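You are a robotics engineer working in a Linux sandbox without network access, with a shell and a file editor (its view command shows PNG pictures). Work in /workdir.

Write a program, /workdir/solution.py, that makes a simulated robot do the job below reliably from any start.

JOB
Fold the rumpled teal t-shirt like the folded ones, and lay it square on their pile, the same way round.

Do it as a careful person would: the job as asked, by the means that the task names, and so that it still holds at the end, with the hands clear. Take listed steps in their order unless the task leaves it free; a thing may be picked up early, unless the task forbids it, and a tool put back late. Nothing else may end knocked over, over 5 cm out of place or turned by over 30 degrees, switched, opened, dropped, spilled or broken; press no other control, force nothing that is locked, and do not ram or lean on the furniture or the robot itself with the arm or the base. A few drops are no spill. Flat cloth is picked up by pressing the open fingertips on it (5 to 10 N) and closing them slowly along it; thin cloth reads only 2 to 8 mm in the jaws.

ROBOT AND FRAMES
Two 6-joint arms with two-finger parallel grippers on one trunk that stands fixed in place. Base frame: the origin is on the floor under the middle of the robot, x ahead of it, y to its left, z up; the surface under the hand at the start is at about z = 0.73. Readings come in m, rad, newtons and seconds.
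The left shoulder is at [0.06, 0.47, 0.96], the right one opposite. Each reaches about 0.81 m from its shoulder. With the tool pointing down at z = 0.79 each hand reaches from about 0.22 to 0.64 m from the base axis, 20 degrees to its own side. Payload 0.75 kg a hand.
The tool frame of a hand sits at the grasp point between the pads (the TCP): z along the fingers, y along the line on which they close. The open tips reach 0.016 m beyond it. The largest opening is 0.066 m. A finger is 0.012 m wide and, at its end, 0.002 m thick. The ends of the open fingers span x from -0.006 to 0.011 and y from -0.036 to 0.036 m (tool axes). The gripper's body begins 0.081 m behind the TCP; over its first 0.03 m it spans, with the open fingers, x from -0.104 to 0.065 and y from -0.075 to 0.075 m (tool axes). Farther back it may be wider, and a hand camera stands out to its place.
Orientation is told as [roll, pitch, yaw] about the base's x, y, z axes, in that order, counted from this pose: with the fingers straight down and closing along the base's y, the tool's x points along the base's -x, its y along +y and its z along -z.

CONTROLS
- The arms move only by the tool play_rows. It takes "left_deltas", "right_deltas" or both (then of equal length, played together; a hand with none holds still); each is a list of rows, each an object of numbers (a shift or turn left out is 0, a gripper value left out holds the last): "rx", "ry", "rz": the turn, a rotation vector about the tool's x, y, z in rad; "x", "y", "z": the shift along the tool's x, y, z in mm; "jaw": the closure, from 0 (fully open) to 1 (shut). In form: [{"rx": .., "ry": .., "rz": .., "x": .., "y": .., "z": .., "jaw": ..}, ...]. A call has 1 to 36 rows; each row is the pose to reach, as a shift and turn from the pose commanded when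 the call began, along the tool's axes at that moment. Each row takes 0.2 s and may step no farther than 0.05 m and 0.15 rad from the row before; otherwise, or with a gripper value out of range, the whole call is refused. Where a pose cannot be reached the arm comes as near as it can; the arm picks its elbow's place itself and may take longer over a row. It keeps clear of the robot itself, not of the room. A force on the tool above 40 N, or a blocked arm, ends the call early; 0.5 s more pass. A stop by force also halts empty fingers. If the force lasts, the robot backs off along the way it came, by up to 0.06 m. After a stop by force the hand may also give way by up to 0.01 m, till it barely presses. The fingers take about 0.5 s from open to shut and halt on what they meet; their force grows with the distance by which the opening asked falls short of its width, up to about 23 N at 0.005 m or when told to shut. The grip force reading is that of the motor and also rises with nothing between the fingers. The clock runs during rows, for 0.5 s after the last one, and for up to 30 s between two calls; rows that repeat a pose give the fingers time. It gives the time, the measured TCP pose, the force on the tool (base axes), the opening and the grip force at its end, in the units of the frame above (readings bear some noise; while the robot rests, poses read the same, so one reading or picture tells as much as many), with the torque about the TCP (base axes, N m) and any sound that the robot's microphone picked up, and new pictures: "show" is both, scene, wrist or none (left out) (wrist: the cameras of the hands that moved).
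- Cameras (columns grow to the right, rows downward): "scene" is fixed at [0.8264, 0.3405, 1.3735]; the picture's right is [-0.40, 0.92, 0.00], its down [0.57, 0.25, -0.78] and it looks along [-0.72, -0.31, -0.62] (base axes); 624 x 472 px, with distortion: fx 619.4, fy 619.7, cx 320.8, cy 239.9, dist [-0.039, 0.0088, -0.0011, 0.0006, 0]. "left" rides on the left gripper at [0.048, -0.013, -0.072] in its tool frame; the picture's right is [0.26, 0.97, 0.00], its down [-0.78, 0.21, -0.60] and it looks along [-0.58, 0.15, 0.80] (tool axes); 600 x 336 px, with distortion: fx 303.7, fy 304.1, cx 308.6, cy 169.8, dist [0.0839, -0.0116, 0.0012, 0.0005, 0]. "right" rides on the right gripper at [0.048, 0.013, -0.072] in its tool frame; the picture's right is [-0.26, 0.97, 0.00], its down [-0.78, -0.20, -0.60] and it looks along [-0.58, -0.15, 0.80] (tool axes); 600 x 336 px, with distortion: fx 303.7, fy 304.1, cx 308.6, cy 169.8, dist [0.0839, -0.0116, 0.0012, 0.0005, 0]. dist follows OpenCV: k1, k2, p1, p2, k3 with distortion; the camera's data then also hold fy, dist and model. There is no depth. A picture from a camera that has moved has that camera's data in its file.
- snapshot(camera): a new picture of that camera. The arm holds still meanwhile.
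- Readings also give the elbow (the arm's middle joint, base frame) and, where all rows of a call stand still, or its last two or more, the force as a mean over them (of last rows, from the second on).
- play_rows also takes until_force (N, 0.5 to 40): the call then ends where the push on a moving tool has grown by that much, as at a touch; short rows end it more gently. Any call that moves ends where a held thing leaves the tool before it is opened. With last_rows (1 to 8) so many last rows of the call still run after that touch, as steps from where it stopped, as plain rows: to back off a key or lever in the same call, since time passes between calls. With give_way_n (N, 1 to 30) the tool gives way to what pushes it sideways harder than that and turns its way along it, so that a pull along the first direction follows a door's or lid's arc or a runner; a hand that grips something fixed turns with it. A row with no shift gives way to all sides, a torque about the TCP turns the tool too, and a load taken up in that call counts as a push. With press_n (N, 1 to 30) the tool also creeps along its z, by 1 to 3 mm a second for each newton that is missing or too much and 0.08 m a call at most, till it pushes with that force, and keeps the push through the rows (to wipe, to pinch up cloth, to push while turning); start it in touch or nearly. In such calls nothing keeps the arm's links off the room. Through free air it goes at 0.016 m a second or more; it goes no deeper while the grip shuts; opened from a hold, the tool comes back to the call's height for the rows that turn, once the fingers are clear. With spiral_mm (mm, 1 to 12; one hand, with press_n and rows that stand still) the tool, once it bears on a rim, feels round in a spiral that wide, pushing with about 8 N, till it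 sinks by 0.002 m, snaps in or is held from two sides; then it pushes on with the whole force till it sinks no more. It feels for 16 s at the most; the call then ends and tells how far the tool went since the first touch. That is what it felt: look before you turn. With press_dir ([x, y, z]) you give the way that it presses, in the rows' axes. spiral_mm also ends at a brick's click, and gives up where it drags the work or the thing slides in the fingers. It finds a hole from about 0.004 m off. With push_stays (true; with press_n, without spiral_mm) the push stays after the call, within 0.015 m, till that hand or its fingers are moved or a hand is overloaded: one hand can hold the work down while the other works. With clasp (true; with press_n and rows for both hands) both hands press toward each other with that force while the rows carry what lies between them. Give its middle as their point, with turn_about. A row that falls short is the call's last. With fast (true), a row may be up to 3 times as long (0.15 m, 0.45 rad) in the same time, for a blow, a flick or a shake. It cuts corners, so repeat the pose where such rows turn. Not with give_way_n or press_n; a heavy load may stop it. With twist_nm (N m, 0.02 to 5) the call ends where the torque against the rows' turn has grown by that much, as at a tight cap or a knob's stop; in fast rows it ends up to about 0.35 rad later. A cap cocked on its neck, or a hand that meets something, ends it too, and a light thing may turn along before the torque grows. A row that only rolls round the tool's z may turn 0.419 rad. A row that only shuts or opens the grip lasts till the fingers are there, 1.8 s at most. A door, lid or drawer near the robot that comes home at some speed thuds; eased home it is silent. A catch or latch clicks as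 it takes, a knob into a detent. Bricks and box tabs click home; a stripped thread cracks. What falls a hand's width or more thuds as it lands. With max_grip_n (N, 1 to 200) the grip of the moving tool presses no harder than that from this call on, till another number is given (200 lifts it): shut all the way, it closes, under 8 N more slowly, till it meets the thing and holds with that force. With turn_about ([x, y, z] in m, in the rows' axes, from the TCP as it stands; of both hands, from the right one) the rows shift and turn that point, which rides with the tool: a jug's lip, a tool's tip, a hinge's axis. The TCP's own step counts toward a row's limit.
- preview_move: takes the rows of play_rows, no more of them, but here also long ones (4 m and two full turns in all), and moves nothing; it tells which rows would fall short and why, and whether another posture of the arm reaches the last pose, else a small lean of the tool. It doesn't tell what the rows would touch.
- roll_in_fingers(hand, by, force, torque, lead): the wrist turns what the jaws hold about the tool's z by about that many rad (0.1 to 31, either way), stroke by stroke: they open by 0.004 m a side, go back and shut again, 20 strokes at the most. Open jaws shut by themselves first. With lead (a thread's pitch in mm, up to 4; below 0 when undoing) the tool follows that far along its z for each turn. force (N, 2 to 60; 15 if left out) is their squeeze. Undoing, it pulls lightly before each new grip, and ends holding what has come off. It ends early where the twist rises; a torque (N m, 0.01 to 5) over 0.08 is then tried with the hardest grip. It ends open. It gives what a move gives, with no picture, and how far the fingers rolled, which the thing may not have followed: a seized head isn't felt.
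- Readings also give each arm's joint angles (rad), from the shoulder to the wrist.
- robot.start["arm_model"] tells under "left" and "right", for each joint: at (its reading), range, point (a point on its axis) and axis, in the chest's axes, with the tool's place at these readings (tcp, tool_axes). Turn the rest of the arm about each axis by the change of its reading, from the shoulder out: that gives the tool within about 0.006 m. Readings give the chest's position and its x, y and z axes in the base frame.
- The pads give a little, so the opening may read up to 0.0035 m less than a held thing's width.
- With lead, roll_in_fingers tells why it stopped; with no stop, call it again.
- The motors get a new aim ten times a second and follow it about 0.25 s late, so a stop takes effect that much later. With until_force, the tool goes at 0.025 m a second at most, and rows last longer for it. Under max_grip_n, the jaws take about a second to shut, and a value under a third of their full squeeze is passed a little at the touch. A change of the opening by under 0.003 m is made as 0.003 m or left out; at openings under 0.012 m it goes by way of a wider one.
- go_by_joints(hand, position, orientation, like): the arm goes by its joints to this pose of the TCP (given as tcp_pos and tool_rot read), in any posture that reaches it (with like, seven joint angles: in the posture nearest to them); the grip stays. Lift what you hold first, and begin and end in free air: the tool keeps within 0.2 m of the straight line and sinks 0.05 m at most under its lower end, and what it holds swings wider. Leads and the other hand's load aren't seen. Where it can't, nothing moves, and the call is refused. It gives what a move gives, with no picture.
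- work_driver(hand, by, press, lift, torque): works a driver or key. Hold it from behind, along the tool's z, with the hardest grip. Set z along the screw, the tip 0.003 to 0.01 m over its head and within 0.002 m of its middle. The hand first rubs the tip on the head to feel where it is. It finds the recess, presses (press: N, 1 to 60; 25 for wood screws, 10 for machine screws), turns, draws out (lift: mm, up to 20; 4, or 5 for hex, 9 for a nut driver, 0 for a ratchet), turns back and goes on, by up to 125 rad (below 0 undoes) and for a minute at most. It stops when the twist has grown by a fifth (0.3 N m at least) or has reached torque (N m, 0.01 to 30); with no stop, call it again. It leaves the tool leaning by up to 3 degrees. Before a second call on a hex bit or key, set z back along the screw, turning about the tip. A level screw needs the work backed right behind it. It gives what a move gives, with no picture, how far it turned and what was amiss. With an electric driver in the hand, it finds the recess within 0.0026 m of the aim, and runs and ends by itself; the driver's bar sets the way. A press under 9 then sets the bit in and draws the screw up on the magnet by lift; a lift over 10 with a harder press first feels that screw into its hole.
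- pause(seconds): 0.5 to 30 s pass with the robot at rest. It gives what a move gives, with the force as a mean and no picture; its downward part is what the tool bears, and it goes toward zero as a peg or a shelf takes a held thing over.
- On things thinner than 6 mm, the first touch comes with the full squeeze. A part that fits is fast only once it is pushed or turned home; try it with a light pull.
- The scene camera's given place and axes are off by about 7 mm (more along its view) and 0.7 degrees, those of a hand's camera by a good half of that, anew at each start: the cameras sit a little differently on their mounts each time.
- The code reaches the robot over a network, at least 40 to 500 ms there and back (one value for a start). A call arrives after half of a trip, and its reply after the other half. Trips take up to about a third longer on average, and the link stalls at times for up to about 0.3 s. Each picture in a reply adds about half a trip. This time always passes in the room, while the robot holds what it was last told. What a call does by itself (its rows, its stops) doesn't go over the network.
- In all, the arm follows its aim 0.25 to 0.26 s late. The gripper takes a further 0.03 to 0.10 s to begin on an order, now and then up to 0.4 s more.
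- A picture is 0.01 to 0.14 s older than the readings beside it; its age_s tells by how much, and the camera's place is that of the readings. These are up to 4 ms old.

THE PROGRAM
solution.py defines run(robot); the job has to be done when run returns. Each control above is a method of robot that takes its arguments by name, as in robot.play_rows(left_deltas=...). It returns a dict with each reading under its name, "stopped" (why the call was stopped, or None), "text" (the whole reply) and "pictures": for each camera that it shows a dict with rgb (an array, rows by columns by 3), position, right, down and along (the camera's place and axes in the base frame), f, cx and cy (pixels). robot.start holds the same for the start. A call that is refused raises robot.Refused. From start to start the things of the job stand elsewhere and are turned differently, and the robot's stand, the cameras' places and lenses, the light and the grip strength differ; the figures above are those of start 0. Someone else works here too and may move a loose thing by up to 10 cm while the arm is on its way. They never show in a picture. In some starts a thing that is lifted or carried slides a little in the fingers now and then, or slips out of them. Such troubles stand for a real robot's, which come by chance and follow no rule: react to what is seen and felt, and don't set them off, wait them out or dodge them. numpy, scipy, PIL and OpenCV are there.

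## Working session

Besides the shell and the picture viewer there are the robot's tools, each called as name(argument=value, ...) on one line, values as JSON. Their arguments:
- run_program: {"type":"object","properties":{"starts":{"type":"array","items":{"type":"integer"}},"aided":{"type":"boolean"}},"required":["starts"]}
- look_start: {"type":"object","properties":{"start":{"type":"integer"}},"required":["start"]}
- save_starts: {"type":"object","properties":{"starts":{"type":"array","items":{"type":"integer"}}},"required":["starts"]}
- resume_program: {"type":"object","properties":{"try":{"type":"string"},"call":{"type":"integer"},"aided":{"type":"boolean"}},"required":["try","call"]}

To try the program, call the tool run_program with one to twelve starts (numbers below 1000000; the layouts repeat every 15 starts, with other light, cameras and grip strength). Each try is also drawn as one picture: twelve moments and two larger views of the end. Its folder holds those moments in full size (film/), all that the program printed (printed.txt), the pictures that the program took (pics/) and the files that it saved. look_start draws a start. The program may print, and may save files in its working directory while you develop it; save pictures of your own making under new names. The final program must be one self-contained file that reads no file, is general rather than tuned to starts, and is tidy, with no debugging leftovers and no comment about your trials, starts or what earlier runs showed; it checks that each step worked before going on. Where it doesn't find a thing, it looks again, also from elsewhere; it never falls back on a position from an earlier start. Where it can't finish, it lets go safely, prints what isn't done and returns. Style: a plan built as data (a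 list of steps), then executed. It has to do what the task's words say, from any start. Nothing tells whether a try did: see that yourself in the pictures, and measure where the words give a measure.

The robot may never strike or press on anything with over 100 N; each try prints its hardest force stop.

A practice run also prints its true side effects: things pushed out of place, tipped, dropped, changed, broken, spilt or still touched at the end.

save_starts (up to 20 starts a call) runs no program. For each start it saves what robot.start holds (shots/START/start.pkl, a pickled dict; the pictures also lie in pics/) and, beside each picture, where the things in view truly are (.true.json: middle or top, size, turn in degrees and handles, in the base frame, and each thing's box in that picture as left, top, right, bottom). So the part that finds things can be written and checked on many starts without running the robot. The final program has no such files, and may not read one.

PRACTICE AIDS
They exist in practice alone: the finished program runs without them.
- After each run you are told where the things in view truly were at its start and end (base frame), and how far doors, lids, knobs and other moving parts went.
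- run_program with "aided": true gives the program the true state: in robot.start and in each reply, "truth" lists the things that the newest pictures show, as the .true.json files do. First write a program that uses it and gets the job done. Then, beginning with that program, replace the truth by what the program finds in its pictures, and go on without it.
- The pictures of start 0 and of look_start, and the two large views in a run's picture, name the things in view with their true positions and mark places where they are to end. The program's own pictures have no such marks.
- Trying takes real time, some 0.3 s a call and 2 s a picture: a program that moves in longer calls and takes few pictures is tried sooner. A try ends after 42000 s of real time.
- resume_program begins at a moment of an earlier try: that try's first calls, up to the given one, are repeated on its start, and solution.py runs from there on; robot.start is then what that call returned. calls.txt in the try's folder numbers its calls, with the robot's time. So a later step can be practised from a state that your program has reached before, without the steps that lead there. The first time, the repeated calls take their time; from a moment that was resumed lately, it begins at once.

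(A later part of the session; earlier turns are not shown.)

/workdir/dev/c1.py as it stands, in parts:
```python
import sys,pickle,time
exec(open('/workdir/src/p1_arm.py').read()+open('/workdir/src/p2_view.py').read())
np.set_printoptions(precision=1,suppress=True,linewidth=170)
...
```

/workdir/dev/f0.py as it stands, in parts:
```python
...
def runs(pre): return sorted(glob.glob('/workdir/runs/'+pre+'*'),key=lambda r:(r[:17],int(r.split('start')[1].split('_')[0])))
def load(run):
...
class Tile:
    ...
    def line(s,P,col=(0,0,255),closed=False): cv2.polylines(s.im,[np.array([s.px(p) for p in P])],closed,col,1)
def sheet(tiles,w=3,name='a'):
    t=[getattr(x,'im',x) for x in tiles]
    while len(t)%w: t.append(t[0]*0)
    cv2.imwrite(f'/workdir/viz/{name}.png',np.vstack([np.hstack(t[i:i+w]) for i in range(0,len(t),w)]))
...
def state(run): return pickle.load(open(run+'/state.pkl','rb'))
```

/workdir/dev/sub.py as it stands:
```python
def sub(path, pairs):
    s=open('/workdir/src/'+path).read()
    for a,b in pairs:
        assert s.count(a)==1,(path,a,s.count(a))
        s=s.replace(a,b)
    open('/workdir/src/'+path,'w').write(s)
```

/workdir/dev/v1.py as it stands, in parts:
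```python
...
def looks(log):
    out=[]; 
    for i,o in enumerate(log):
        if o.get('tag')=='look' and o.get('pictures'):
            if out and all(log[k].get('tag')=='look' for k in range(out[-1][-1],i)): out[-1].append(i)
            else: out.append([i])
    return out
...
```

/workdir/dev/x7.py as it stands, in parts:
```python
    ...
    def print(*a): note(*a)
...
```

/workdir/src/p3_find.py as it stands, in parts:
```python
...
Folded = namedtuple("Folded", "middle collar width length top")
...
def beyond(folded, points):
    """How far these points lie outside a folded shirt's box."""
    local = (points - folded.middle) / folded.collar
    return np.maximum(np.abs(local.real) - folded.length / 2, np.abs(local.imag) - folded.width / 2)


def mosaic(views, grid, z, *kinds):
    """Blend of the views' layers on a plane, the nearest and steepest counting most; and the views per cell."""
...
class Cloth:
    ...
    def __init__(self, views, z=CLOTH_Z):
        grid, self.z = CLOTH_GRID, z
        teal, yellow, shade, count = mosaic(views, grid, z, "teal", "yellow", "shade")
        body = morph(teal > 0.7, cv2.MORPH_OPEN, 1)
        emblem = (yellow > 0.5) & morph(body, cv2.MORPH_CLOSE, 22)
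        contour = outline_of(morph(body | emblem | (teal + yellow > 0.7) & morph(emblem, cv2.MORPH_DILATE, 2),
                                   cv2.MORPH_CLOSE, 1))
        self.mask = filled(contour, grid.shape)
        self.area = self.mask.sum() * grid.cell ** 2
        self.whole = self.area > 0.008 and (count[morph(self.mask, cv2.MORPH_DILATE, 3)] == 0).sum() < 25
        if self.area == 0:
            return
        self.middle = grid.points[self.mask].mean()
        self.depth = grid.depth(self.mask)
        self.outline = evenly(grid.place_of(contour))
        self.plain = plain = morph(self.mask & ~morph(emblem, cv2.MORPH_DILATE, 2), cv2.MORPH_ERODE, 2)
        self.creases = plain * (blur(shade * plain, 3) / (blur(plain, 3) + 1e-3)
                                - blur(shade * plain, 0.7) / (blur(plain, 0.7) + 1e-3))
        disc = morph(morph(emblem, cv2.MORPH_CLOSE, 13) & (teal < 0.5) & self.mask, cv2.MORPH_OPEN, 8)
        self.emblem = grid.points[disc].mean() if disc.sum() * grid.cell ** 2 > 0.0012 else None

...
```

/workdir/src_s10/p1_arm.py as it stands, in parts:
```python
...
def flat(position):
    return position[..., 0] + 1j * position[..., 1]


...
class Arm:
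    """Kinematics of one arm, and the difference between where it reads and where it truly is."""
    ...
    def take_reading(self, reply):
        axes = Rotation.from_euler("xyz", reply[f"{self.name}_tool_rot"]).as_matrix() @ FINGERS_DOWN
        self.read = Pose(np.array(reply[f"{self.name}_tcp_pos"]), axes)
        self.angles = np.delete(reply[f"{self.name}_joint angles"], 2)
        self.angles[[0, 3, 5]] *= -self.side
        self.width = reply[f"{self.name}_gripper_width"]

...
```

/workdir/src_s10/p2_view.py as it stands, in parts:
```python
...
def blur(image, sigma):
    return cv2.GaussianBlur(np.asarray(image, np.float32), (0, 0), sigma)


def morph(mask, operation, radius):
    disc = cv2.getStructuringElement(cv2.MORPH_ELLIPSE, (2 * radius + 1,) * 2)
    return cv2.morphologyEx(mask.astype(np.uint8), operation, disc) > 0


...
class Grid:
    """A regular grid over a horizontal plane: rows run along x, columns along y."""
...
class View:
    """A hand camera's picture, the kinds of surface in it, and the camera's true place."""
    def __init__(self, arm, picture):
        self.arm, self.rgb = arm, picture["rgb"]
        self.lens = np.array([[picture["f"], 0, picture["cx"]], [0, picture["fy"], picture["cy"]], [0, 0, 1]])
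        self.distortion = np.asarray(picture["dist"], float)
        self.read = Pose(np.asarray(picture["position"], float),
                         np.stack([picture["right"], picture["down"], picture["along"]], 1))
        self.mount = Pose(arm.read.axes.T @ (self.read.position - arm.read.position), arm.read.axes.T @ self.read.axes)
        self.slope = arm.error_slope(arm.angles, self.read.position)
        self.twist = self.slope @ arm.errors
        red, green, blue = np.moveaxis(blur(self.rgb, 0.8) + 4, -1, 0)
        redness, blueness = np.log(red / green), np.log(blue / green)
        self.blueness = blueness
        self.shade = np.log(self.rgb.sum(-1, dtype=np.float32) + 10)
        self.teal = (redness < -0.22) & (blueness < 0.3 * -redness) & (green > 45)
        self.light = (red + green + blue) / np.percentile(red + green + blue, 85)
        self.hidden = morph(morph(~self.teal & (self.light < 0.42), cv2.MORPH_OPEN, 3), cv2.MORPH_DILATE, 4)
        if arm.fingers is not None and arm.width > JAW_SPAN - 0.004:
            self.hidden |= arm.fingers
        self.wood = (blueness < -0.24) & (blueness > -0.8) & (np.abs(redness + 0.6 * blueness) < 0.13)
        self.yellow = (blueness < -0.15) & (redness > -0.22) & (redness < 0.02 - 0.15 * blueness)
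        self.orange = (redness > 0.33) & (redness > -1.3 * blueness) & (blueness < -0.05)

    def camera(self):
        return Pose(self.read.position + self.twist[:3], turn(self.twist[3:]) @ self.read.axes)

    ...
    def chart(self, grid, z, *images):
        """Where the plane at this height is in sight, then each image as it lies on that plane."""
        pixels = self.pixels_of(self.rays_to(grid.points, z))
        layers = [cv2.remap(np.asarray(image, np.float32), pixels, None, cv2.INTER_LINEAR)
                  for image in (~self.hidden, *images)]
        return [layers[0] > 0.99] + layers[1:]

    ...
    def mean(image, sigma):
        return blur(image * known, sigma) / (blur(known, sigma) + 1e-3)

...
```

```bash
cd /workdir; ls dev; for f in mk.sh wrap.py x7.py y.py m4.py n7.py j4.py; do echo "=== $f"; cat dev/$f; done
```

```text
base0.py
base1.py
c1.py
c2.py
c3.py
cal0.py
cal1.py
cal2.py
chain.py
chain2.py
dry.py
e1.py
e2.py
e3.py
e4.py
e5.py
e6.py
e7.py
err_31.pkl
err_46.pkl
f0.py
f1.py
f10.py
f11.py
f12.py
f13.py
f14.py
f15.py
f16.py
f17.py
f18.py
f19.py
f2.py
f20.py
f3.py
f4.py
f5.py
f6.py
f7.py
f8.py
f9.py
fake.py
fake_truth.py
g1.py
g1.sh
g10.py
g11.py
g12.py
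g2.py
g3.py
g4.py
g5.py
g6.py
g7.py
g8.py
g9.py
h1.py
h2.py
h3.py
h4.py
h5.py
h6.py
h7.py
h8.py
i0.py
i1.py
i2.py
i3.py
i4.py
i5.py
j1.py
j2.py
j3.py
j4.py
j5.py
j6.py
j7.py
j8.py
k1.py
k2.py
m1.py
m2.py
m3.py
m4.py
m5.py
m6.py
m7.py
mk.sh
n1.py
n2.py
n3.py
n4.py
n5.py
n6.py
n7.py
sheet.py
sub.py
t1.py
t10.py
t2.py
t3.py
t4.py
t5.py
t6.py
t7.py
t8.py
t9.py
v1.py
v10.py
v2.py
v3.py
v4.py
v5.py
v6.py
v7.py
v8.py
v9.py
vis0.py
why.py
wrap.py
x1.py
x2.py
x3.py
x4.py
x5.py
x6.py
x7.py
x8.py
x9.py
y.py
z.py
=== mk.sh
#!/bin/bash
cd /workdir; cat src/p*.py dev/wrap.py "${@/#/dev/}" > solution.py
=== wrap.py


# ==== development wrapper
import os, pickle, time, builtins
np.set_printoptions(precision=3, suppress=True, linewidth=160)
START = int(os.getcwd().split('start')[-1].split('_')[0]) if 'start' in os.getcwd() else 0
T0 = time.time()
def trace(*a):
    with open('trace.txt', 'a') as f: builtins.print(*a, file=f)
class Logged:
    def __init__(s, robot):
        s.r, s.start, s.Refused, s.log, s.tag, s.arms = robot, robot.start, robot.Refused, [dict(robot.start, tag='start')], '', ()
    def play_rows(s, **k):
        o = s.r.play_rows(**k); n = len(k.get('left_deltas') or k.get('right_deltas'))
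        s.log.append(dict(o, tag=s.tag, goal={a.name: tuple(a.goal) for a in s.arms}))
        extra = [f'{k}:{v}' for k, v in o.items() if not any(k.endswith(e) for e in ('_tcp_pos','_tool_rot','_force',' force','_moment','_width',' angles','_elbow','z of','position','axes','truth','pictures','text','time_s','goal','tag')) and v is not None]
        trace(f"[{len(s.log)-1}] {s.tag} n={n} t={o.get('time_s')} real={time.time()-T0:.0f}", *[f"{a.name[0]}:{a.goal.position} e={(np.array(o[a.name+'_tcp_pos'])-a.command.position)*1000} F={o[a.name+'_ft_force']} w={o[a.name+'_gripper_width']}" for a in s.arms if a.name+'_deltas' in k], *extra, *[x for x in o.get('pictures') or {}])
        return o
    def go_by_joints(s, **k):
        o = s.r.go_by_joints(**k); s.log.append(dict(o, tag=s.tag)); h = k['hand']
        trace(f"[{len(s.log)-1}] joints t={o.get('time_s')} e={(np.array(o[h+'_tcp_pos'])-k['position'])*1000}")
        return o
def save(job, robot):
    os.makedirs('log', exist_ok=True)
    for k, o in enumerate(robot.log):
        if not os.path.exists(f'log/{k:04d}.pkl'):
            pickle.dump(o, open(f'log/{k:04d}.pkl', 'wb')); o.pop('pictures', None) if k else None
    pickle.dump(dict(errors=[a.errors for a in job.arms], fingers=[a.fingers for a in job.arms], table=job.table, pile=job.pile and tuple(job.pile), home=job.home and tuple(job.home)), open('state.pkl', 'wb'))
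import glob, traceback
def begin(robot):
    robot = Logged(robot); job = Job(robot); robot.arms = job.arms
    return robot, job
def restore(job):
    old = sorted(glob.glob(f'/workdir/runs/*_start{START}/state.pkl'))
    if not old: return False
    S = pickle.load(open(old[0], 'rb')); job.table = S['table']; job.pile = job.home = Folded(*S.get('home', S['pile'])); job.board = job.board_home = Folded(job.pile.middle + job.pile.collar * (0.005 + 0.005j), job.pile.collar, 0.21, 0.25, 0.738)
    for a, e, f in zip(job.arms, S['errors'], S['fingers']): a.errors, a.fingers, a.walls = e, f, far_edges(job.table); a.stay()
    return True
def seen(job):
    c, f, p = job.cloth, job.front, job.package
    s = f'A {c.area:.3f}' + ('' if c.whole else ' part') + (' hem' if job.hem is not None else '')
    for n, f in (('flat', f), ('half', job.half)):
        if f: s += f' {n} L {f.length:.3f} hw {f.half_width(1):.3f} {f.half_width(-1):.3f} bow {f.bow:.3f} emb {((c.emblem-f.neck)/f.way).imag:.3f} over {((f.cloth.outline-f.neck)/f.way).real.max():.3f}'
    if p: s += f' pkg {p.width:.3f}x{p.length:.3f} out {beyond(p, c.outline).max():.3f}'
    if p and job.on_pile: s += f' off {np.round((p.middle-job.pile.middle)/job.pile.collar, 3)} {np.angle(p.collar/job.pile.collar):.2f}'
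    return s
def note(*a):
    trace('##', *a)
    with open('notes.txt', 'a') as f: builtins.print(*a, file=f)
def rigid(robot):
    tr = {x['name']: x for o in robot.log for x in o.get('truth', [])}
    return ' '.join(f"{k.split()[-2 if 'shirt' in k else -1][0]}{tr[k]['centre'][:2]}{tr[k]['yaw']:.0f}" for k in ('linen board', 'folded orange t-shirt') if k in tr)
def teal_truth(robot):
    for o in robot.log[::-1]:
        for t in o.get('truth', []):
            if 'teal' in t['name']: return {k: t[k] for k in ('centre', 'corners', 'top_z', 'neck') if k in t}
=== x7.py
plain_run, plain_print = run, print
def instrument(robot):
    global PLAN, print
    def print(*a): note(*a)
    def wrap(name, before=None, after=None):
        inner = getattr(Job, name)
        def outer(job, *a, **k):
            old = robot.tag
            if before: before(job, *a, **k)
            try: return inner(job, *a, **k)
            finally:
                if after: after(job, *a, **k)
                robot.tag = old
        setattr(Job, name, outer)
    def tag(t): return lambda job, *a, **k: setattr(robot, 'tag', t)
    def looked(job):
        if job.cloth is not None: note(f'  [{len(robot.log)-1}] {(time.time()-T0)/60:.0f}min', seen(job))
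        save(job, robot)
        if time.time()-T0 > LIMIT*60: raise TimeoutError
    def made(job, r): robot.arms = job.arms; JOB.append(job); RESTORE and restore(job); SETUP(job)
    wrap('__init__', after=made); wrap('look', tag('look'), looked); wrap('survey', tag('survey'))
    wrap('measure_pile', tag('pile'), lambda job, near: job.pile and note('    pile', np.round(job.pile.middle, 3), round(np.degrees(np.angle(job.pile.collar))), rigid(robot)))
    wrap('pinch', lambda job, move, *a, **k: note(f'    cost {move.effort:.1f}+{move.drawback:.1f}', np.round([move.holds[0].middle, move.holds[-1].middle], 2), np.degrees(np.angle([move.holds[0].line, move.holds[-1].line])).round()))
    wrap('slide', lambda job, sl, move: note(f'    [{len(robot.log)}] slide {"P" if sl.touch is PUSH else "D"}{next(iter(move.poses[0])).name[0]}{move.effort:.0f} sh{len(job.shunned)}', np.round((move.holds[0]-job.board.middle)/job.board.collar, 3), np.round((move.holds[1]-move.holds[0])/job.board.collar, 3), '->', np.round(sl.board.middle, 3), round(np.degrees(np.angle(sl.board.collar)))))
    wrap('pinch', after=lambda job, move, o: note('    grip', [a.width for a in move.poses[0]]))
    wrap('let_go', lambda job, arms, *a: note('    held', [a.width for a in arms]))
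    wrap('pull_taut', after=lambda job, *a: note('    span', round(np.linalg.norm(np.subtract(*[a.goal.position + FINGERTIP * a.goal.axes[:, 2] for a in job.arms])), 3)))
    for step in PLAN: wrap(step.act.__name__, tag(step.act.__name__))
    PLAN = [s._replace(act=getattr(Job, s.act.__name__), name=s.act.__name__) for s in PLAN]
LIMIT = 200; JOB = []; RESTORE = True; SETUP = lambda job: None
def run(robot):
    robot = Logged(robot); instrument(robot); vary()
    try: plain_run(robot)
    except TimeoutError: note('TIME')
    except Exception: note(traceback.format_exc()[-900:]); plain_print('CRASH')
    finally:
        save(JOB[0], robot); note(teal_truth(robot), rigid(robot))
    plain_print(' '.join(l.strip()[:12] for l in open('notes.txt') if l[0] not in ' {' or 'setback' in l))
=== y.py
RESTORE = False; LIMIT = 130
def true_state(robot):
    tr = {x['name']: x for o in robot.log for x in o.get('truth', [])}
    if 'small teal t-shirt' not in tr: return ''
    O, T = tr['folded orange t-shirt'], tr['small teal t-shirt']; m = complex(*O['centre'][:2]); c = np.exp(1j*np.radians(O['yaw']+90))
    loc = lambda p: (complex(*p[:2])-m)/c*1000
    return ' '.join([f'      T ctr {loc(T["centre"]):.0f} top {T["top_z"]} neck {loc(T["neck"]):.0f} C', *[f'{p:.0f}' for p in sorted((loc(p) for p in T['corners']), key=np.angle)], rigid(robot)])
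def vary():
    look = Job.look
    def look2(job):
        look(job)
        if job.on_pile: note(true_state(job.body.robot), 'loose', job.loose, 'print', job.cloth.emblem and f'{job.print_miss()*1000:.0f}', *([f'{m:.0f}' for m in job.corner_misses()*1000] + [f'fault {job.fault()*1000:.0f}'] if job.package else []))
    Job.look = look2
    EXTRA()
EXTRA = lambda: None
=== m4.py
# all looks: emblem, front, half, hem with the present code
exec(open('/workdir/dev/v1.py').read().split("if __name__")[0])
import re
for r in [r for p in sys.argv[1].split(',') for r in runs(p)]:
    log,arms,views=load(r); out=[]; L={idx[-1]:idx for idx in looks(log)}; n=0
    for l in open(r+'/notes.txt'):
        m=re.match(r'\s+\[(\d+)\] \d+min(.*)',l)
        if not m or int(m[1]) not in L: continue
        i=int(m[1]); V=views(*L[i]); n+=1
        if n>12: break
        if len(V)<=4: C=Cloth(V[-3:],0.798); out.append(f'{i}:P'+('e' if C.emblem else '!')+('' if C.whole else ' part')); continue
        C=Cloth(V); s=f'{i}:'+('e' if C.emblem else '')
        if C.area>0.1: F=C.front(SHIRT_LENGTH); s+='F' if F else ('-f!' if 'flat' in m[2] else '')
        elif C.area>0.055: F=Cloth(V,0.74).front(0.225); s+='H' if F else ('-h!' if 'half' in m[2] else '')
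        out.append(s)
    print(r[14:],*out,flush=True)
=== n7.py
exec(open('/workdir/dev/f0.py').read())
r=runs(sys.argv[1])[0]; log=[pickle.load(open(f,'rb')) for f in sorted(glob.glob(r+'/log/*.pkl'))[:int(sys.argv[2])]]; arms=[Arm('left',1),Arm('right',-1)]; V=[]
for o in log[1:]:
    for a in arms:
        if o['tag']=='survey' and a.name in (o.get('pictures') or {}): a.take_reading(o); V.append(View(a,o['pictures'][a.name]))
for a in arms: mask_fingers(a,V)
if __name__=='__main__':
    ok=calibrate(arms,V); print(len(V),len(ok),arms[0].errors,arms[1].errors,sep='\n')
    t=find_table(V); print('table',t is not None and (t>0).sum()*16e-6, t is not None and spot_pile(V,t))
    T=[]
    for v in V[:24]:
        im=np.ascontiguousarray(v.rgb[...,::-1]); 
        for m,c in ((v.wood&~v.hidden,(255,0,0)),(v.orange&~v.hidden,(0,0,255))): cv2.drawContours(im,cv2.findContours(morph(m,cv2.MORPH_OPEN,1).astype(np.uint8),cv2.RETR_LIST,cv2.CHAIN_APPROX_NONE)[0],-1,c,2)
        cv2.putText(im,str(v in ok),(5,30),0,1,(0,255,0),2); T.append(cv2.resize(im,(400,224),interpolation=cv2.INTER_AREA))
    sheet(T,4)
=== j4.py
# looks on the table with the shirt's frame and true corners: RUN:call+call size cols
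exec(open('/workdir/dev/v1.py').read().split("if __name__")[0])
T=[]; N=int(sys.argv[2])
for spec in sys.argv[1].split(','):
    r,ks=spec.split(':'); r=runs(r)[0]; log,arms,views=load(r); L={idx[-1]:idx for idx in looks(log)}
    for i in map(int,ks.split('+')):
        V=views(*L[i]); C=Cloth(V); t=Tile(V,C.middle,float(os.environ.get('H',0.29)),0.737,N,f'{r[-3:]} [{i}] A {C.area:.3f}')
        F=C.front(SHIRT_LENGTH) or C.front(0.225); tr=[x for o in log[:i+1] for x in o.get('truth',[]) if 'teal' in x['name']]
        h=C.hem()
        if h is not None: t.dot(h[[0,-1]],(0,0,255),4)
        if F: t.dot([F.neck,F.place(0)],(255,0,0),3)
        if tr:
            t.dot(np.array([complex(*p[:2]) for p in tr[-1].get('own_corners',[])+[tr[-1]['neck']]]),(255,0,255),2)
            if F: print(r[-3:],i,'L',round(F.length,3),'true neck',np.round((complex(*tr[-1]['neck'][:2])-F.neck)/F.way,3),'emblem',np.round((C.emblem-F.neck)/F.way,3),np.round([(complex(*p[:2])-F.neck)/F.way for p in tr[-1]['own_corners']],3))
        T.append(t)
sheet(T,int(sys.argv[3]))
```

```bash
cd /workdir; cat dev/f0.py; echo ======; cat dev/v1.py; echo =====; time python dev/n7.py 041_start199 15
```

```text
import sys,pickle,time,glob,os
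exec(''.join(open(f).read() for f in sorted(glob.glob('/workdir/src/p*.py'))))
np.set_printoptions(precision=3,suppress=True,linewidth=170)
MEAN=[np.mean([pickle.load(open(f,'rb'))[k] for f in glob.glob('/workdir/dev/err_*.pkl')],0)*(np.arange(17)<11) for k in (0,1)]
def runs(pre): return sorted(glob.glob('/workdir/runs/'+pre+'*'),key=lambda r:(r[:17],int(r.split('start')[1].split('_')[0])))
def load(run):
    log=pickle.load(open(run+'/log.pkl','rb')) if os.path.exists(run+'/log.pkl') else [pickle.load(open(f,'rb')) for f in sorted(glob.glob(run+'/log/*.pkl'))]; arms=[Arm('left',1),Arm('right',-1)]
    f=f"/workdir/dev/err_{run.split('start')[1].split('_')[0]}.pkl"; E=pickle.load(open(f,'rb')) if os.path.exists(f) else MEAN
    for a,e in zip(arms,E): a.errors=e.copy()
    if os.path.exists(run+'/state.pkl'):
        S=pickle.load(open(run+'/state.pkl','rb'))
        for a,e,f in zip(arms,S['errors'],S['fingers']): a.errors=e; a.fingers=f
    def views(*idx):
        out=[]
        for i in idx:
            o=log[i]
            for a in arms:
                if a.name in (o.get('pictures') or {}):
                    j=i
                    while a.name+'_tcp_pos' not in log[j]: j-=1
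                    a.take_reading(log[j]); v=View(a,o['pictures'][a.name]); v.r,v.g,v.b=np.moveaxis(v.rgb,-1,0); out.append(v)
        return out
    return log,arms,views
class Tile:
    def __init__(s,views,c,half,z=0.735,n=500,label=''):
        for v in views: v.r,v.g,v.b=np.moveaxis(v.rgb,-1,0)
        s.g=Grid(c-half*(1+1j),c+half*(1+1j),2*half/n); s.n=n
        s.im=np.ascontiguousarray(np.stack(mosaic(views,s.g,z,'b','g','r')[:3],-1)[:n,:n][::-1,::-1].astype(np.uint8)); s.text(label)
    def text(s,t,row=0): cv2.putText(s.im,t,(5,18+18*row),0,0.55,(255,255,255),2)
    def px(s,p): i=(p-s.g.low)/s.g.cell; return (int(round(s.n-1-i.imag)),int(round(s.n-1-i.real)))
    def dot(s,p,col=(0,0,255),r=3):
        for q in np.atleast_1d(p): cv2.circle(s.im,s.px(q),r,col,-1)
    def line(s,P,col=(0,0,255),closed=False): cv2.polylines(s.im,[np.array([s.px(p) for p in P])],closed,col,1)
def sheet(tiles,w=3,name='a'):
    t=[getattr(x,'im',x) for x in tiles]
    while len(t)%w: t.append(t[0]*0)
    cv2.imwrite(f'/workdir/viz/{name}.png',np.vstack([np.hstack(t[i:i+w]) for i in range(0,len(t),w)]))
def teal(o):
    t=[t for t in o.get('truth',[]) if 'teal' in t['name']]; return t[0] if t else None
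def box(F): return F.middle+F.collar*(np.array([1,1,-1,-1])*F.length/2+1j*np.array([1,-1,-1,1])*F.width/2)
def state(run): return pickle.load(open(run+'/state.pkl','rb'))
======
# mosaics of each look in some runs:  v1.py PREFIX [first look] [count]
exec(open('/workdir/dev/f0.py').read())
def looks(log):
    out=[]; 
    for i,o in enumerate(log):
        if o.get('tag')=='look' and o.get('pictures'):
            if out and all(log[k].get('tag')=='look' for k in range(out[-1][-1],i)): out[-1].append(i)
            else: out.append([i])
    return out
if __name__=='__main__':
    T=[]; lo=int(sys.argv[2]) if len(sys.argv)>2 else 1; cnt=int(sys.argv[3]) if len(sys.argv)>3 else 4; N=int(sys.argv[4]) if len(sys.argv)>4 else 300
    cols=[]
    for r in [r for p in sys.argv[1].split(',') for r in runs(p)]:
        log,arms,views=load(r); L=looks(log)[lo:lo+cnt]; col=[]
        for idx in L:
            V=views(*idx); C=Cloth(V); t=Tile(V,C.middle,0.29,0.735,N,f"{r[14:].replace('start','')} [{idx[0]}]")
            h=C.hem(); F=C.front()
            if h is not None: t.dot(h[[0,-1]],(0,0,255),2)
            if F: t.dot([F.neck,F.place(0)],(255,0,0),2)
            col.append(t.im)
        cols.append(col+[np.zeros((N,N,3),np.uint8)]*(cnt-len(col)))
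    sheet([c[k] for k in range(cnt) for c in cols],len(cols) if cnt>1 else 3)
=====
28
25
[-0.006  0.014 -0.011  0.025 -0.006  0.004 -0.005  0.002  0.002 -0.002  0.003 -0.008 -0.001  0.002 -0.006 -0.     0.001]
[-0.02   0.006 -0.002  0.076  0.01   0.054  0.005 -0.002  0.004 -0.002 -0.006 -0.002 -0.002  0.003 -0.003 -0.003  0.002]
table 0.38179199999999996 None
real	0m22.818s
user	0m22.297s
sys	0m2.320s
```

View /workdir/viz/a.png

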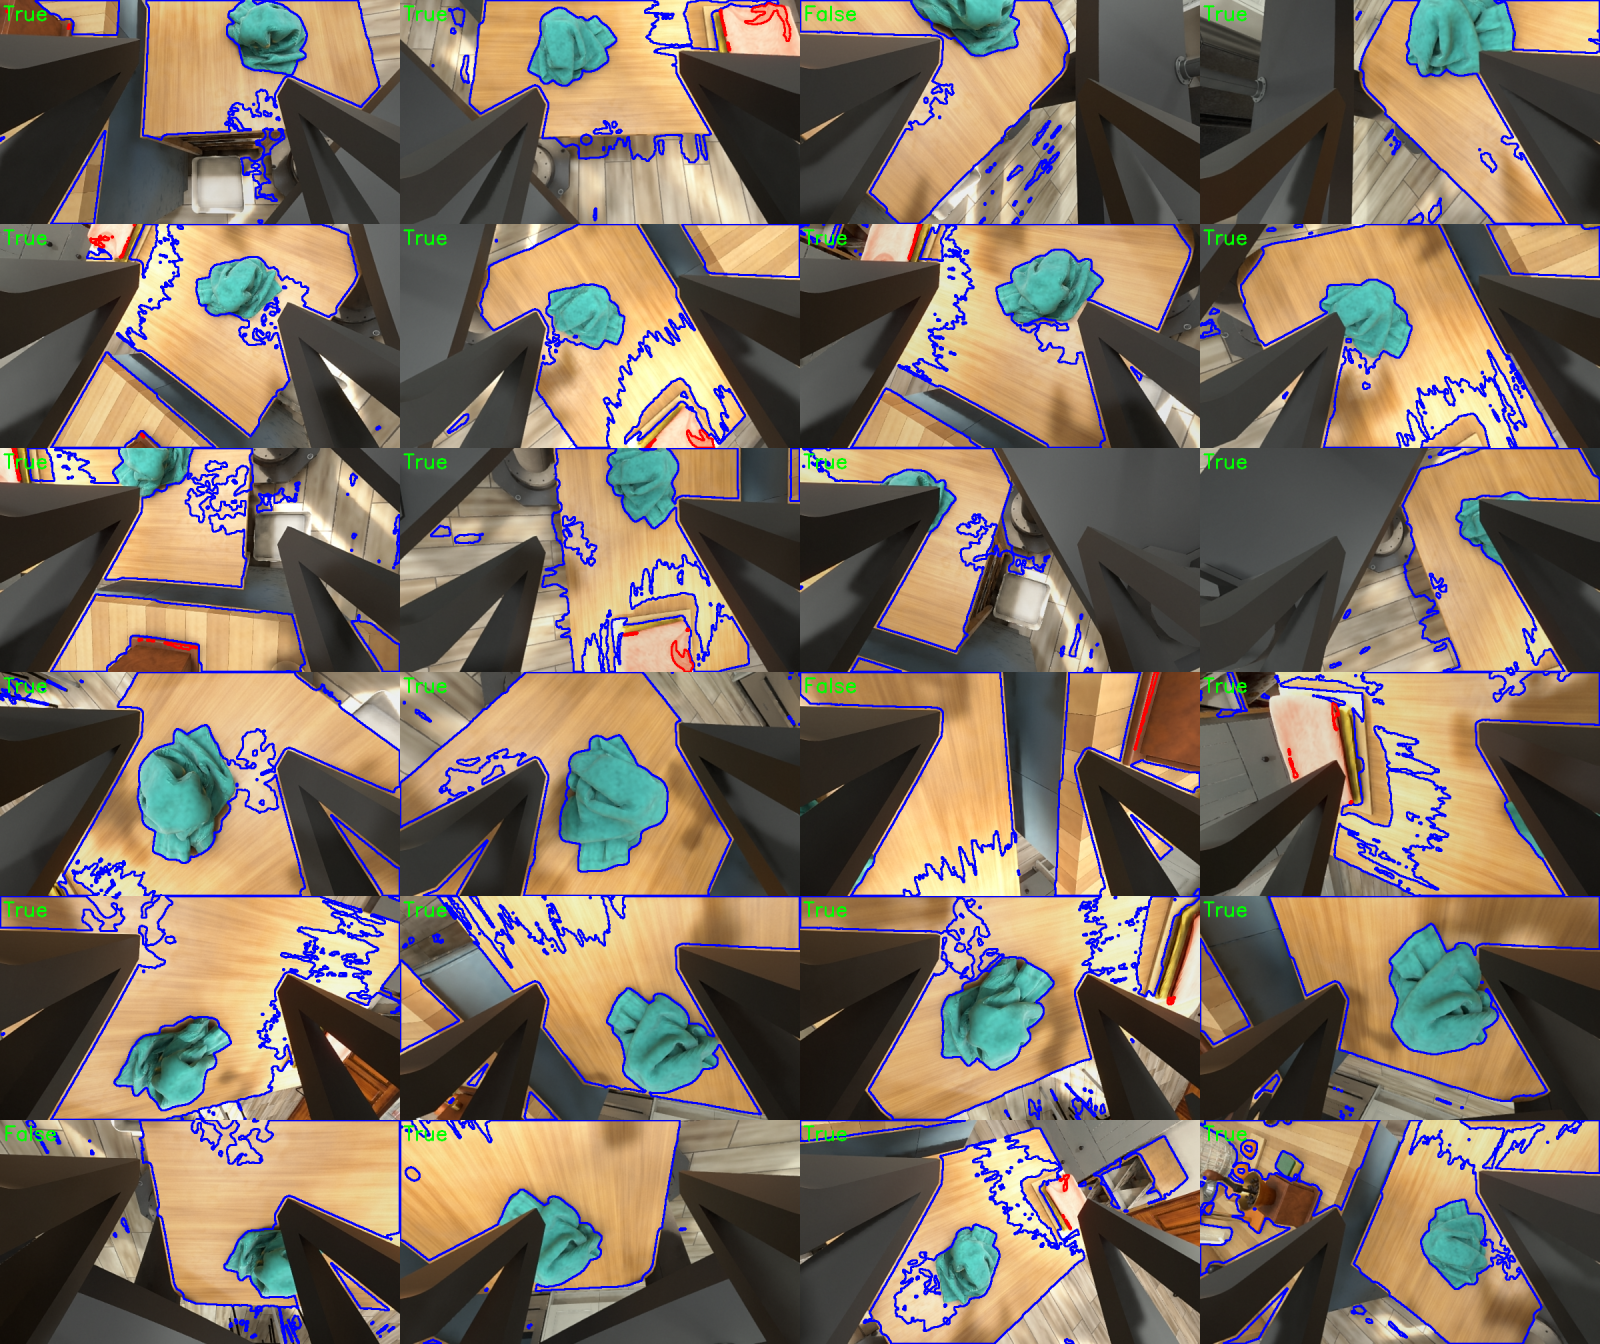

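```bash
cd /workdir; cat > dev/o1.py <<'EOF'
import sys; sys.argv=['', '041_start199', '15']
exec(open('/workdir/dev/n7.py').read().split("if __name__")[0])
T=[]
for k in (1,9,15,7,22,18):
    v=V[k]; im=np.ascontiguousarray(v.rgb[...,::-1]); T.append(im)
    print(k,v.arm.name,np.percentile(v.rgb.reshape(-1,3),[99,99.7,100],axis=0).round().tolist())
sheet(T,2)
v=V[15]
for (x,y) in [(150,100),(130,120),(170,150),(190,180),(150,200),(300,60),(330,200),(200,40),(262,150),(450,150)]:
    print((x,y),v.rgb[y-2:y+3,x-2:x+3].reshape(-1,3).mean(0).round())
v=V[1]
for (x,y) in [(500,40),(520,60),(480,30),(560,60),(400,30),(430,40)]:
    print((x,y),v.rgb[y-2:y+3,x-2:x+3].reshape(-1,3).mean(0).round())
EOF
python dev/o1.py
```

```text
1 right [[255.0, 242.0, 201.0], [255.0, 248.0, 216.0], [255.0, 255.0, 237.0]]
9 right [[236.0, 227.0, 180.0], [237.0, 233.0, 201.0], [250.0, 240.0, 232.0]]
15 right [[231.0, 226.0, 191.0], [233.0, 233.0, 214.0], [248.0, 236.0, 228.0]]
7 right [[255.0, 245.0, 186.0], [255.0, 249.0, 192.0], [255.0, 255.0, 215.0]]
22 left [[255.0, 249.0, 206.0], [255.0, 252.0, 215.0], [255.0, 255.0, 251.0]]
18 left [[244.0, 240.0, 218.0], [245.0, 242.0, 230.0], [255.0, 244.0, 242.0]]
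(150, 100) [228. 196. 167.]
(130, 120) [228. 171. 141.]
(170, 150) [117.  87.  73.]
(190, 180) [44. 29. 18.]
(150, 200) [38. 27. 16.]
(300, 60) [229. 206. 141.]
(330, 200) [227. 214. 151.]
(200, 40) [228. 202. 136.]
(262, 150) [192. 143.  82.]
(450, 150) [64. 47. 33.]
(500, 40) [253. 231. 203.]
(520, 60) [252. 215. 184.]
(480, 30) [159.  97.  45.]
(560, 60) [252. 211. 179.]
(400, 30) [254. 231. 157.]
(430, 40) [254. 231. 159.]
```

View /workdir/viz/a.png

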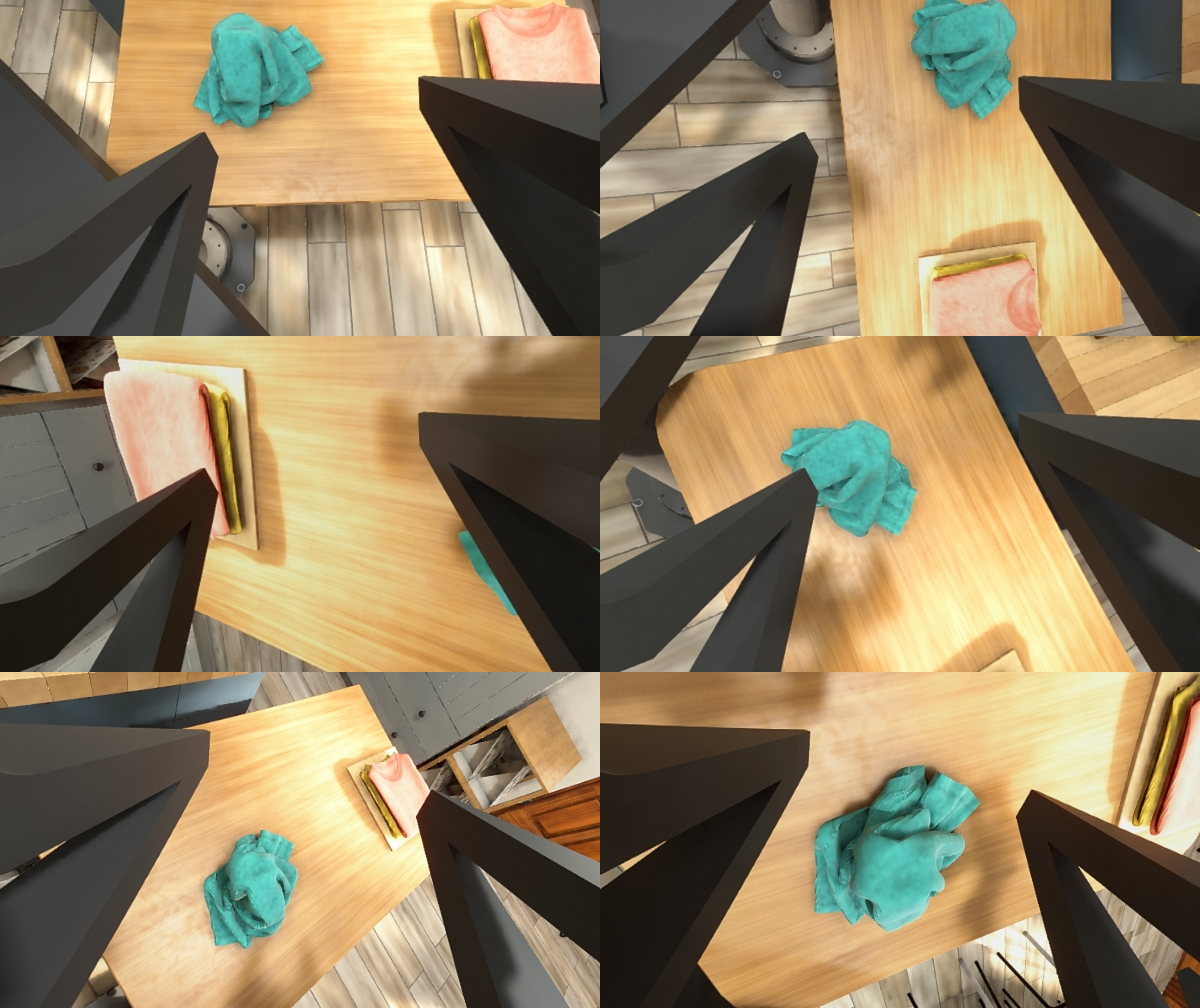

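```bash
cd /workdir; rm -rf src_s11; cp -r src src_s11; cat > /tmp/ed.py <<'EOF'
exec(open('/workdir/dev/sub.py').read())
sub('p2_view.py',[("""        self.wood = (blueness < -0.24) & (blueness > -0.8) & (np.abs(redness + 0.6 * blueness) < 0.13)
        self.yellow = (blueness < -0.15) & (redness > -0.22) & (redness < 0.02 - 0.15 * blueness)
        self.orange = (redness > 0.33) & (redness > -1.3 * blueness) & (blueness < -0.05)
""","""        # In glare the red channel is clipped, so a surface may be redder than it looks.
        self.glare = red > 0.96 * max(np.percentile(red, 99.7), 220)
        tint = redness + 0.6 * blueness
        self.wood = (blueness < -0.24) & (blueness > -0.8) & (tint < 0.13) & (self.glare | (tint > -0.13))
        self.yellow = (blueness < -0.15) & (redness > -0.22) & (redness < 0.02 - 0.15 * blueness)
        self.orange = (blueness < -0.05) & np.where(self.glare, (redness > 0.06) & (redness > -0.8 * blueness) & (blueness > -0.26),
                                                    (redness > 0.33) & (redness > -1.3 * blueness))
""")])
sub('p3_find.py',[("""        teal, yellow, shade, count = mosaic(views, grid, z, "teal", "yellow", "shade")
        body = morph(teal > 0.7, cv2.MORPH_OPEN, 1)
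        emblem = (yellow > 0.5) & morph(body, cv2.MORPH_CLOSE, 22)
""","""        teal, yellow, glare, shade, count = mosaic(views, grid, z, "teal", "yellow", "glare", "shade")
        body = morph(teal > 0.7, cv2.MORPH_OPEN, 1)
        around = morph(body, cv2.MORPH_CLOSE, 22)
        _, patches = cv2.connectedComponents(((yellow > 0.5) | (glare > 0.5)).astype(np.uint8))
        emblem = (yellow > 0.5) & around & ~np.isin(patches, patches[~morph(around, cv2.MORPH_DILATE, 12)])
""")])
EOF
python /tmp/ed.py; python dev/n7.py 041_start199 15
```

```text
28
28
[-0.006  0.009 -0.009  0.024 -0.008  0.003 -0.005  0.003  0.     0.001 -0.004 -0.009 -0.002  0.004 -0.006  0.001  0.   ]
[-0.019  0.007 -0.002  0.076  0.01   0.053  0.005 -0.003  0.005 -0.002 -0.006 -0.002 -0.002  0.003 -0.002 -0.002  0.002]
table 0.48403199999999996 (0.8204719101123603-0.37306828003457165j)
```

View /workdir/viz/a.png

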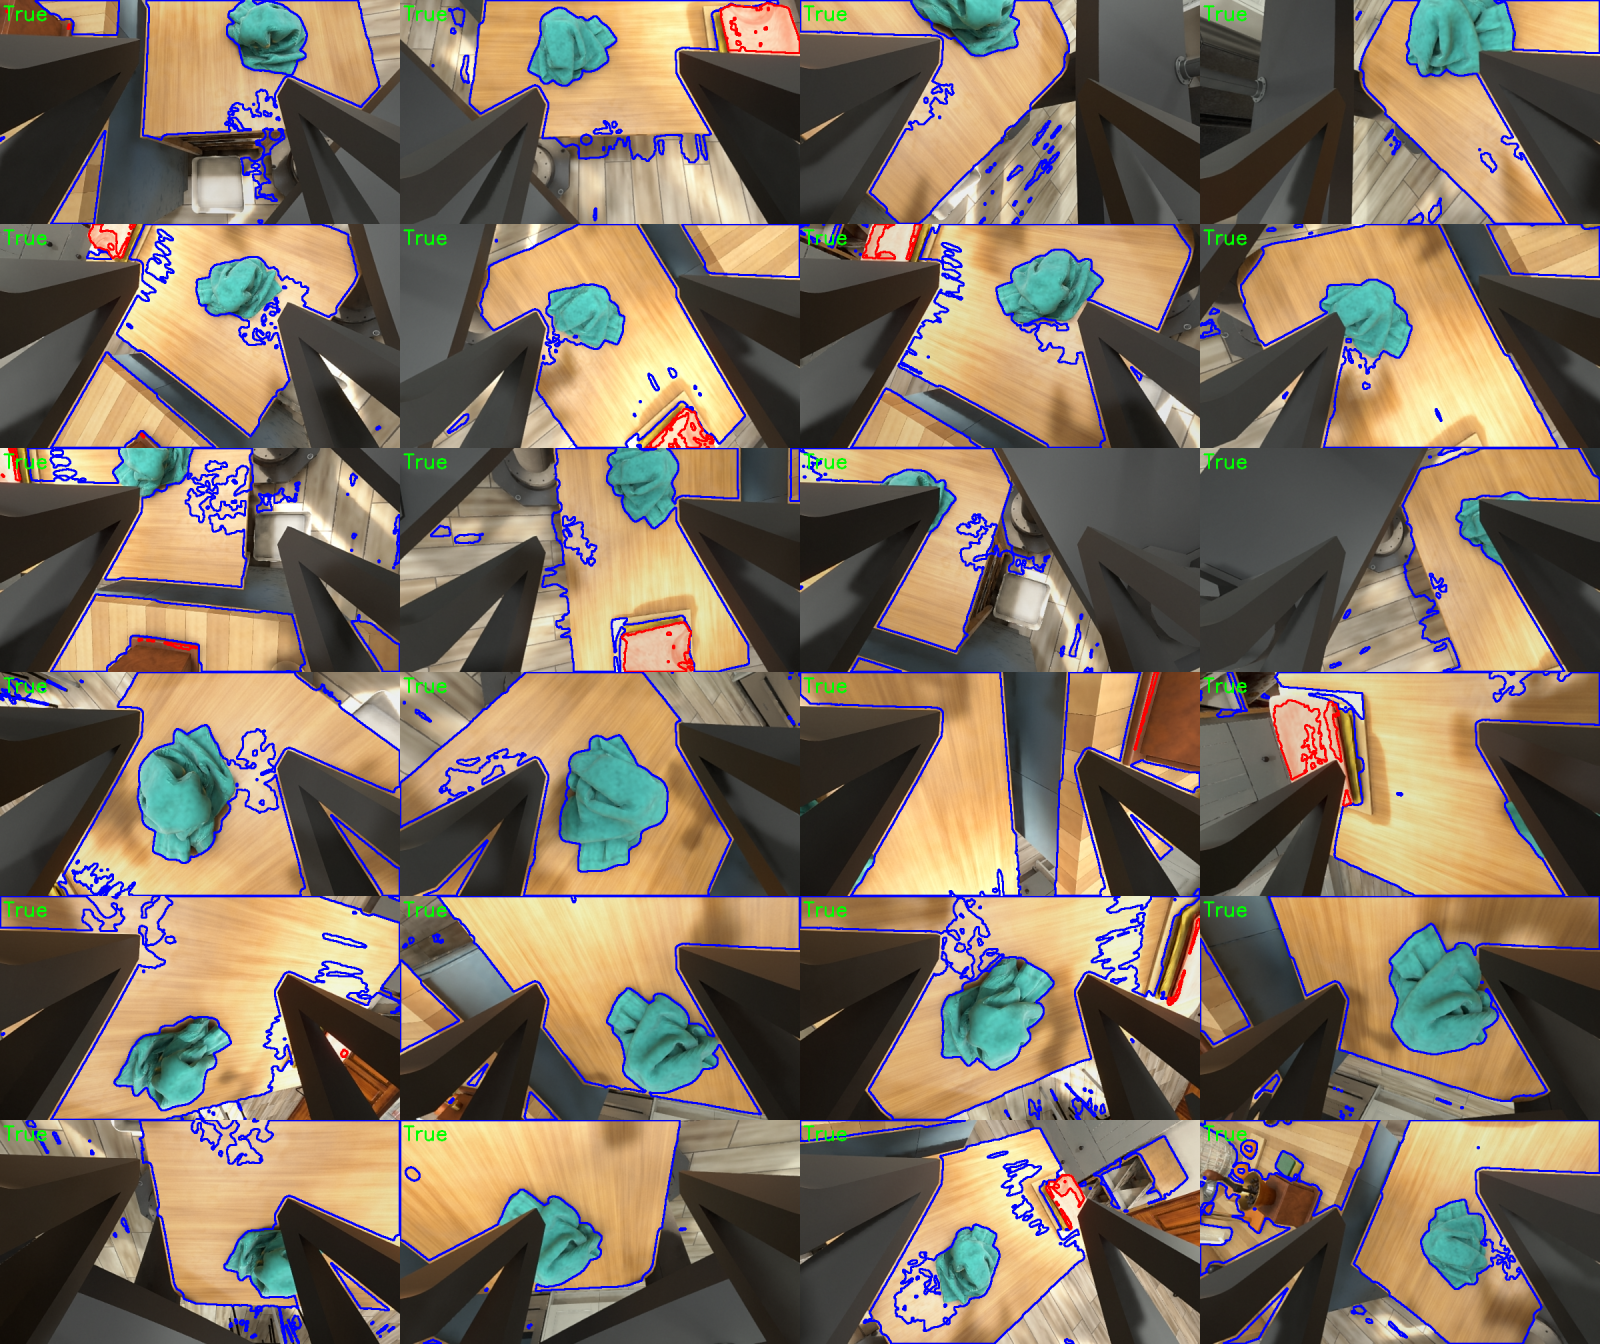

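```bash
cd /workdir; cat > dev/o2.py <<'EOF'
# scatter of (redness, blueness) of bright pixels on the orange shirt, the board and the wood
exec(open('/workdir/dev/f0.py').read())
T=[]
def data(r,n):
    log=[pickle.load(open(f,'rb')) for f in sorted(glob.glob(r+'/log/*.pkl'))[:n]]; arms=[Arm('left',1),Arm('right',-1)]; V=[]
    for o in log[1:]:
        for a in arms:
            if o['tag'] in ('survey','pile') and a.name in (o.get('pictures') or {}): a.take_reading(o); V.append(View(a,o['pictures'][a.name]))
    S=state(r)
    if np.abs(S['errors'][0]).max()>0 and S['fingers'][0] is not None:
        for a,e,f in zip(arms,S['errors'],S['fingers']): a.errors=e; a.fingers=f
        for v in V: v.twist=v.slope@v.arm.errors; v.hidden|=v.arm.fingers
    tr={x['name']:x for o in log for x in o.get('truth',[])}
    return V,tr
for r in [r for p in sys.argv[1].split(',') for r in runs(p)]:
    V,tr=data(r,19); O,B=tr['folded orange t-shirt'],tr['linen board']
    O=Folded(complex(*O['centre'][:2]),np.exp(1j*np.radians(O['yaw']+90)),0.189,0.229,0.775); B=Folded(complex(*B['centre'][:2]),np.exp(1j*np.radians(B['yaw']+90)),0.21,0.25,0.738)
    g=Grid(O.middle-0.3-0.3j,O.middle+0.3+0.3j,0.003); im=np.full((400,400,3),255,np.uint8); n=[0,0,0]
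    for v in V:
        red,green,blue=np.moveaxis(blur(v.rgb,0.8)+4,-1,0); c=flat(v.camera().position); h=v.camera().position[2]
        free=np.min([beyond(O,g.points+(c-g.points)*(z-0.738)/(h-0.738)) for z in (0.74,0.76,0.78)],0)>0.006
        for k,(z,m,col) in enumerate(((0.73,free&(beyond(B,g.points)>0.02)&(np.abs(g.points-0.5)<abs(O.middle-0.5)-0.05),(0,160,0)),(0.738,free&(beyond(B,g.points)<-0.005),(255,0,0)),(0.775,beyond(O,g.points)<-0.012,(0,0,255)))):
            seen,a,b,gl,te=v.chart(g,z,np.log(red/green),np.log(blue/green),v.glare,v.teal); m=m&seen&(gl>0.9)&(te<0.1); n[k]+=m.sum()
            x=np.clip((200+-b[m]*500-150).astype(int),0,399); y=np.clip((350-a[m]*600).astype(int),0,399); im[y,x]=col
    P=lambda b,a:(int(50-b*500),int(350-a*600))
    cv2.line(im,P(0.1,0),P(-0.7,0),(0,0,0)); cv2.line(im,P(0,-0.1),P(0,0.6),(0,0,0))
    cv2.polylines(im,[np.array([P(-0.05,0.6),P(-0.05,0.06),P(-0.075,0.06),P(-0.26,0.208),P(-0.26,0.6)])],False,(0,0,0))
    cv2.putText(im,r[-3:]+str(n),(5,15),0,0.5,(0,0,0),1); print(r,n,flush=True)
    if n[2]>500: T.append(im)
sheet(T,4)
EOF
python dev/o2.py 041,040 2>&1 | tail -30
```

```text
/workdir/runs/041_start180 [np.int64(26005), np.int64(487), np.int64(25644)]
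/workdir/runs/041_start181 [np.int64(40652), np.int64(477), np.int64(13832)]
/workdir/runs/041_start183 [np.int64(8545), np.int64(318), np.int64(2110)]
/workdir/runs/041_start185 [np.int64(41630), np.int64(440), np.int64(9973)]
/workdir/runs/041_start187 [np.int64(9354), np.int64(712), np.int64(14080)]
/workdir/runs/041_start188 [np.int64(1986), np.int64(369), np.int64(4717)]
/workdir/runs/041_start189 [np.int64(21609), np.int64(337), np.int64(9073)]
/workdir/runs/041_start190 [np.int64(8983), np.int64(593), np.int64(11630)]
/workdir/runs/041_start191 [np.int64(67594), np.int64(474), np.int64(24819)]
/workdir/runs/041_start192 [np.int64(9651), np.int64(272), np.int64(7347)]
/workdir/runs/041_start197 [np.int64(4040), np.int64(143), np.int64(2602)]
/workdir/runs/041_start199 [np.int64(121170), np.int64(621), np.int64(24040)]
/workdir/runs/040_start165 [np.int64(8652), np.int64(289), np.int64(14919)]
/workdir/runs/040_start166 [np.int64(2439), np.int64(390), np.int64(6512)]
/workdir/runs/040_start167 [np.int64(5774), np.int64(101), np.int64(4014)]
/workdir/runs/040_start168 [np.int64(16686), np.int64(661), np.int64(8040)]
/workdir/runs/040_start169 [np.int64(7619), np.int64(768), np.int64(17193)]
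/workdir/runs/040_start170 [np.int64(6563), np.int64(198), np.int64(4070)]
/workdir/runs/040_start171 [np.int64(39303), np.int64(531), np.int64(8229)]
/workdir/runs/040_start172 [np.int64(4002), np.int64(441), np.int64(8821)]
/workdir/runs/040_start174 [np.int64(5517), np.int64(209), np.int64(4698)]
/workdir/runs/040_start178 [np.int64(121480), np.int64(899), np.int64(33076)]
/workdir/runs/040_start179 [np.int64(6554), np.int64(202), np.int64(4709)]
/workdir/runs/040_start184 [np.int64(18517), np.int64(562), np.int64(18128)]
```

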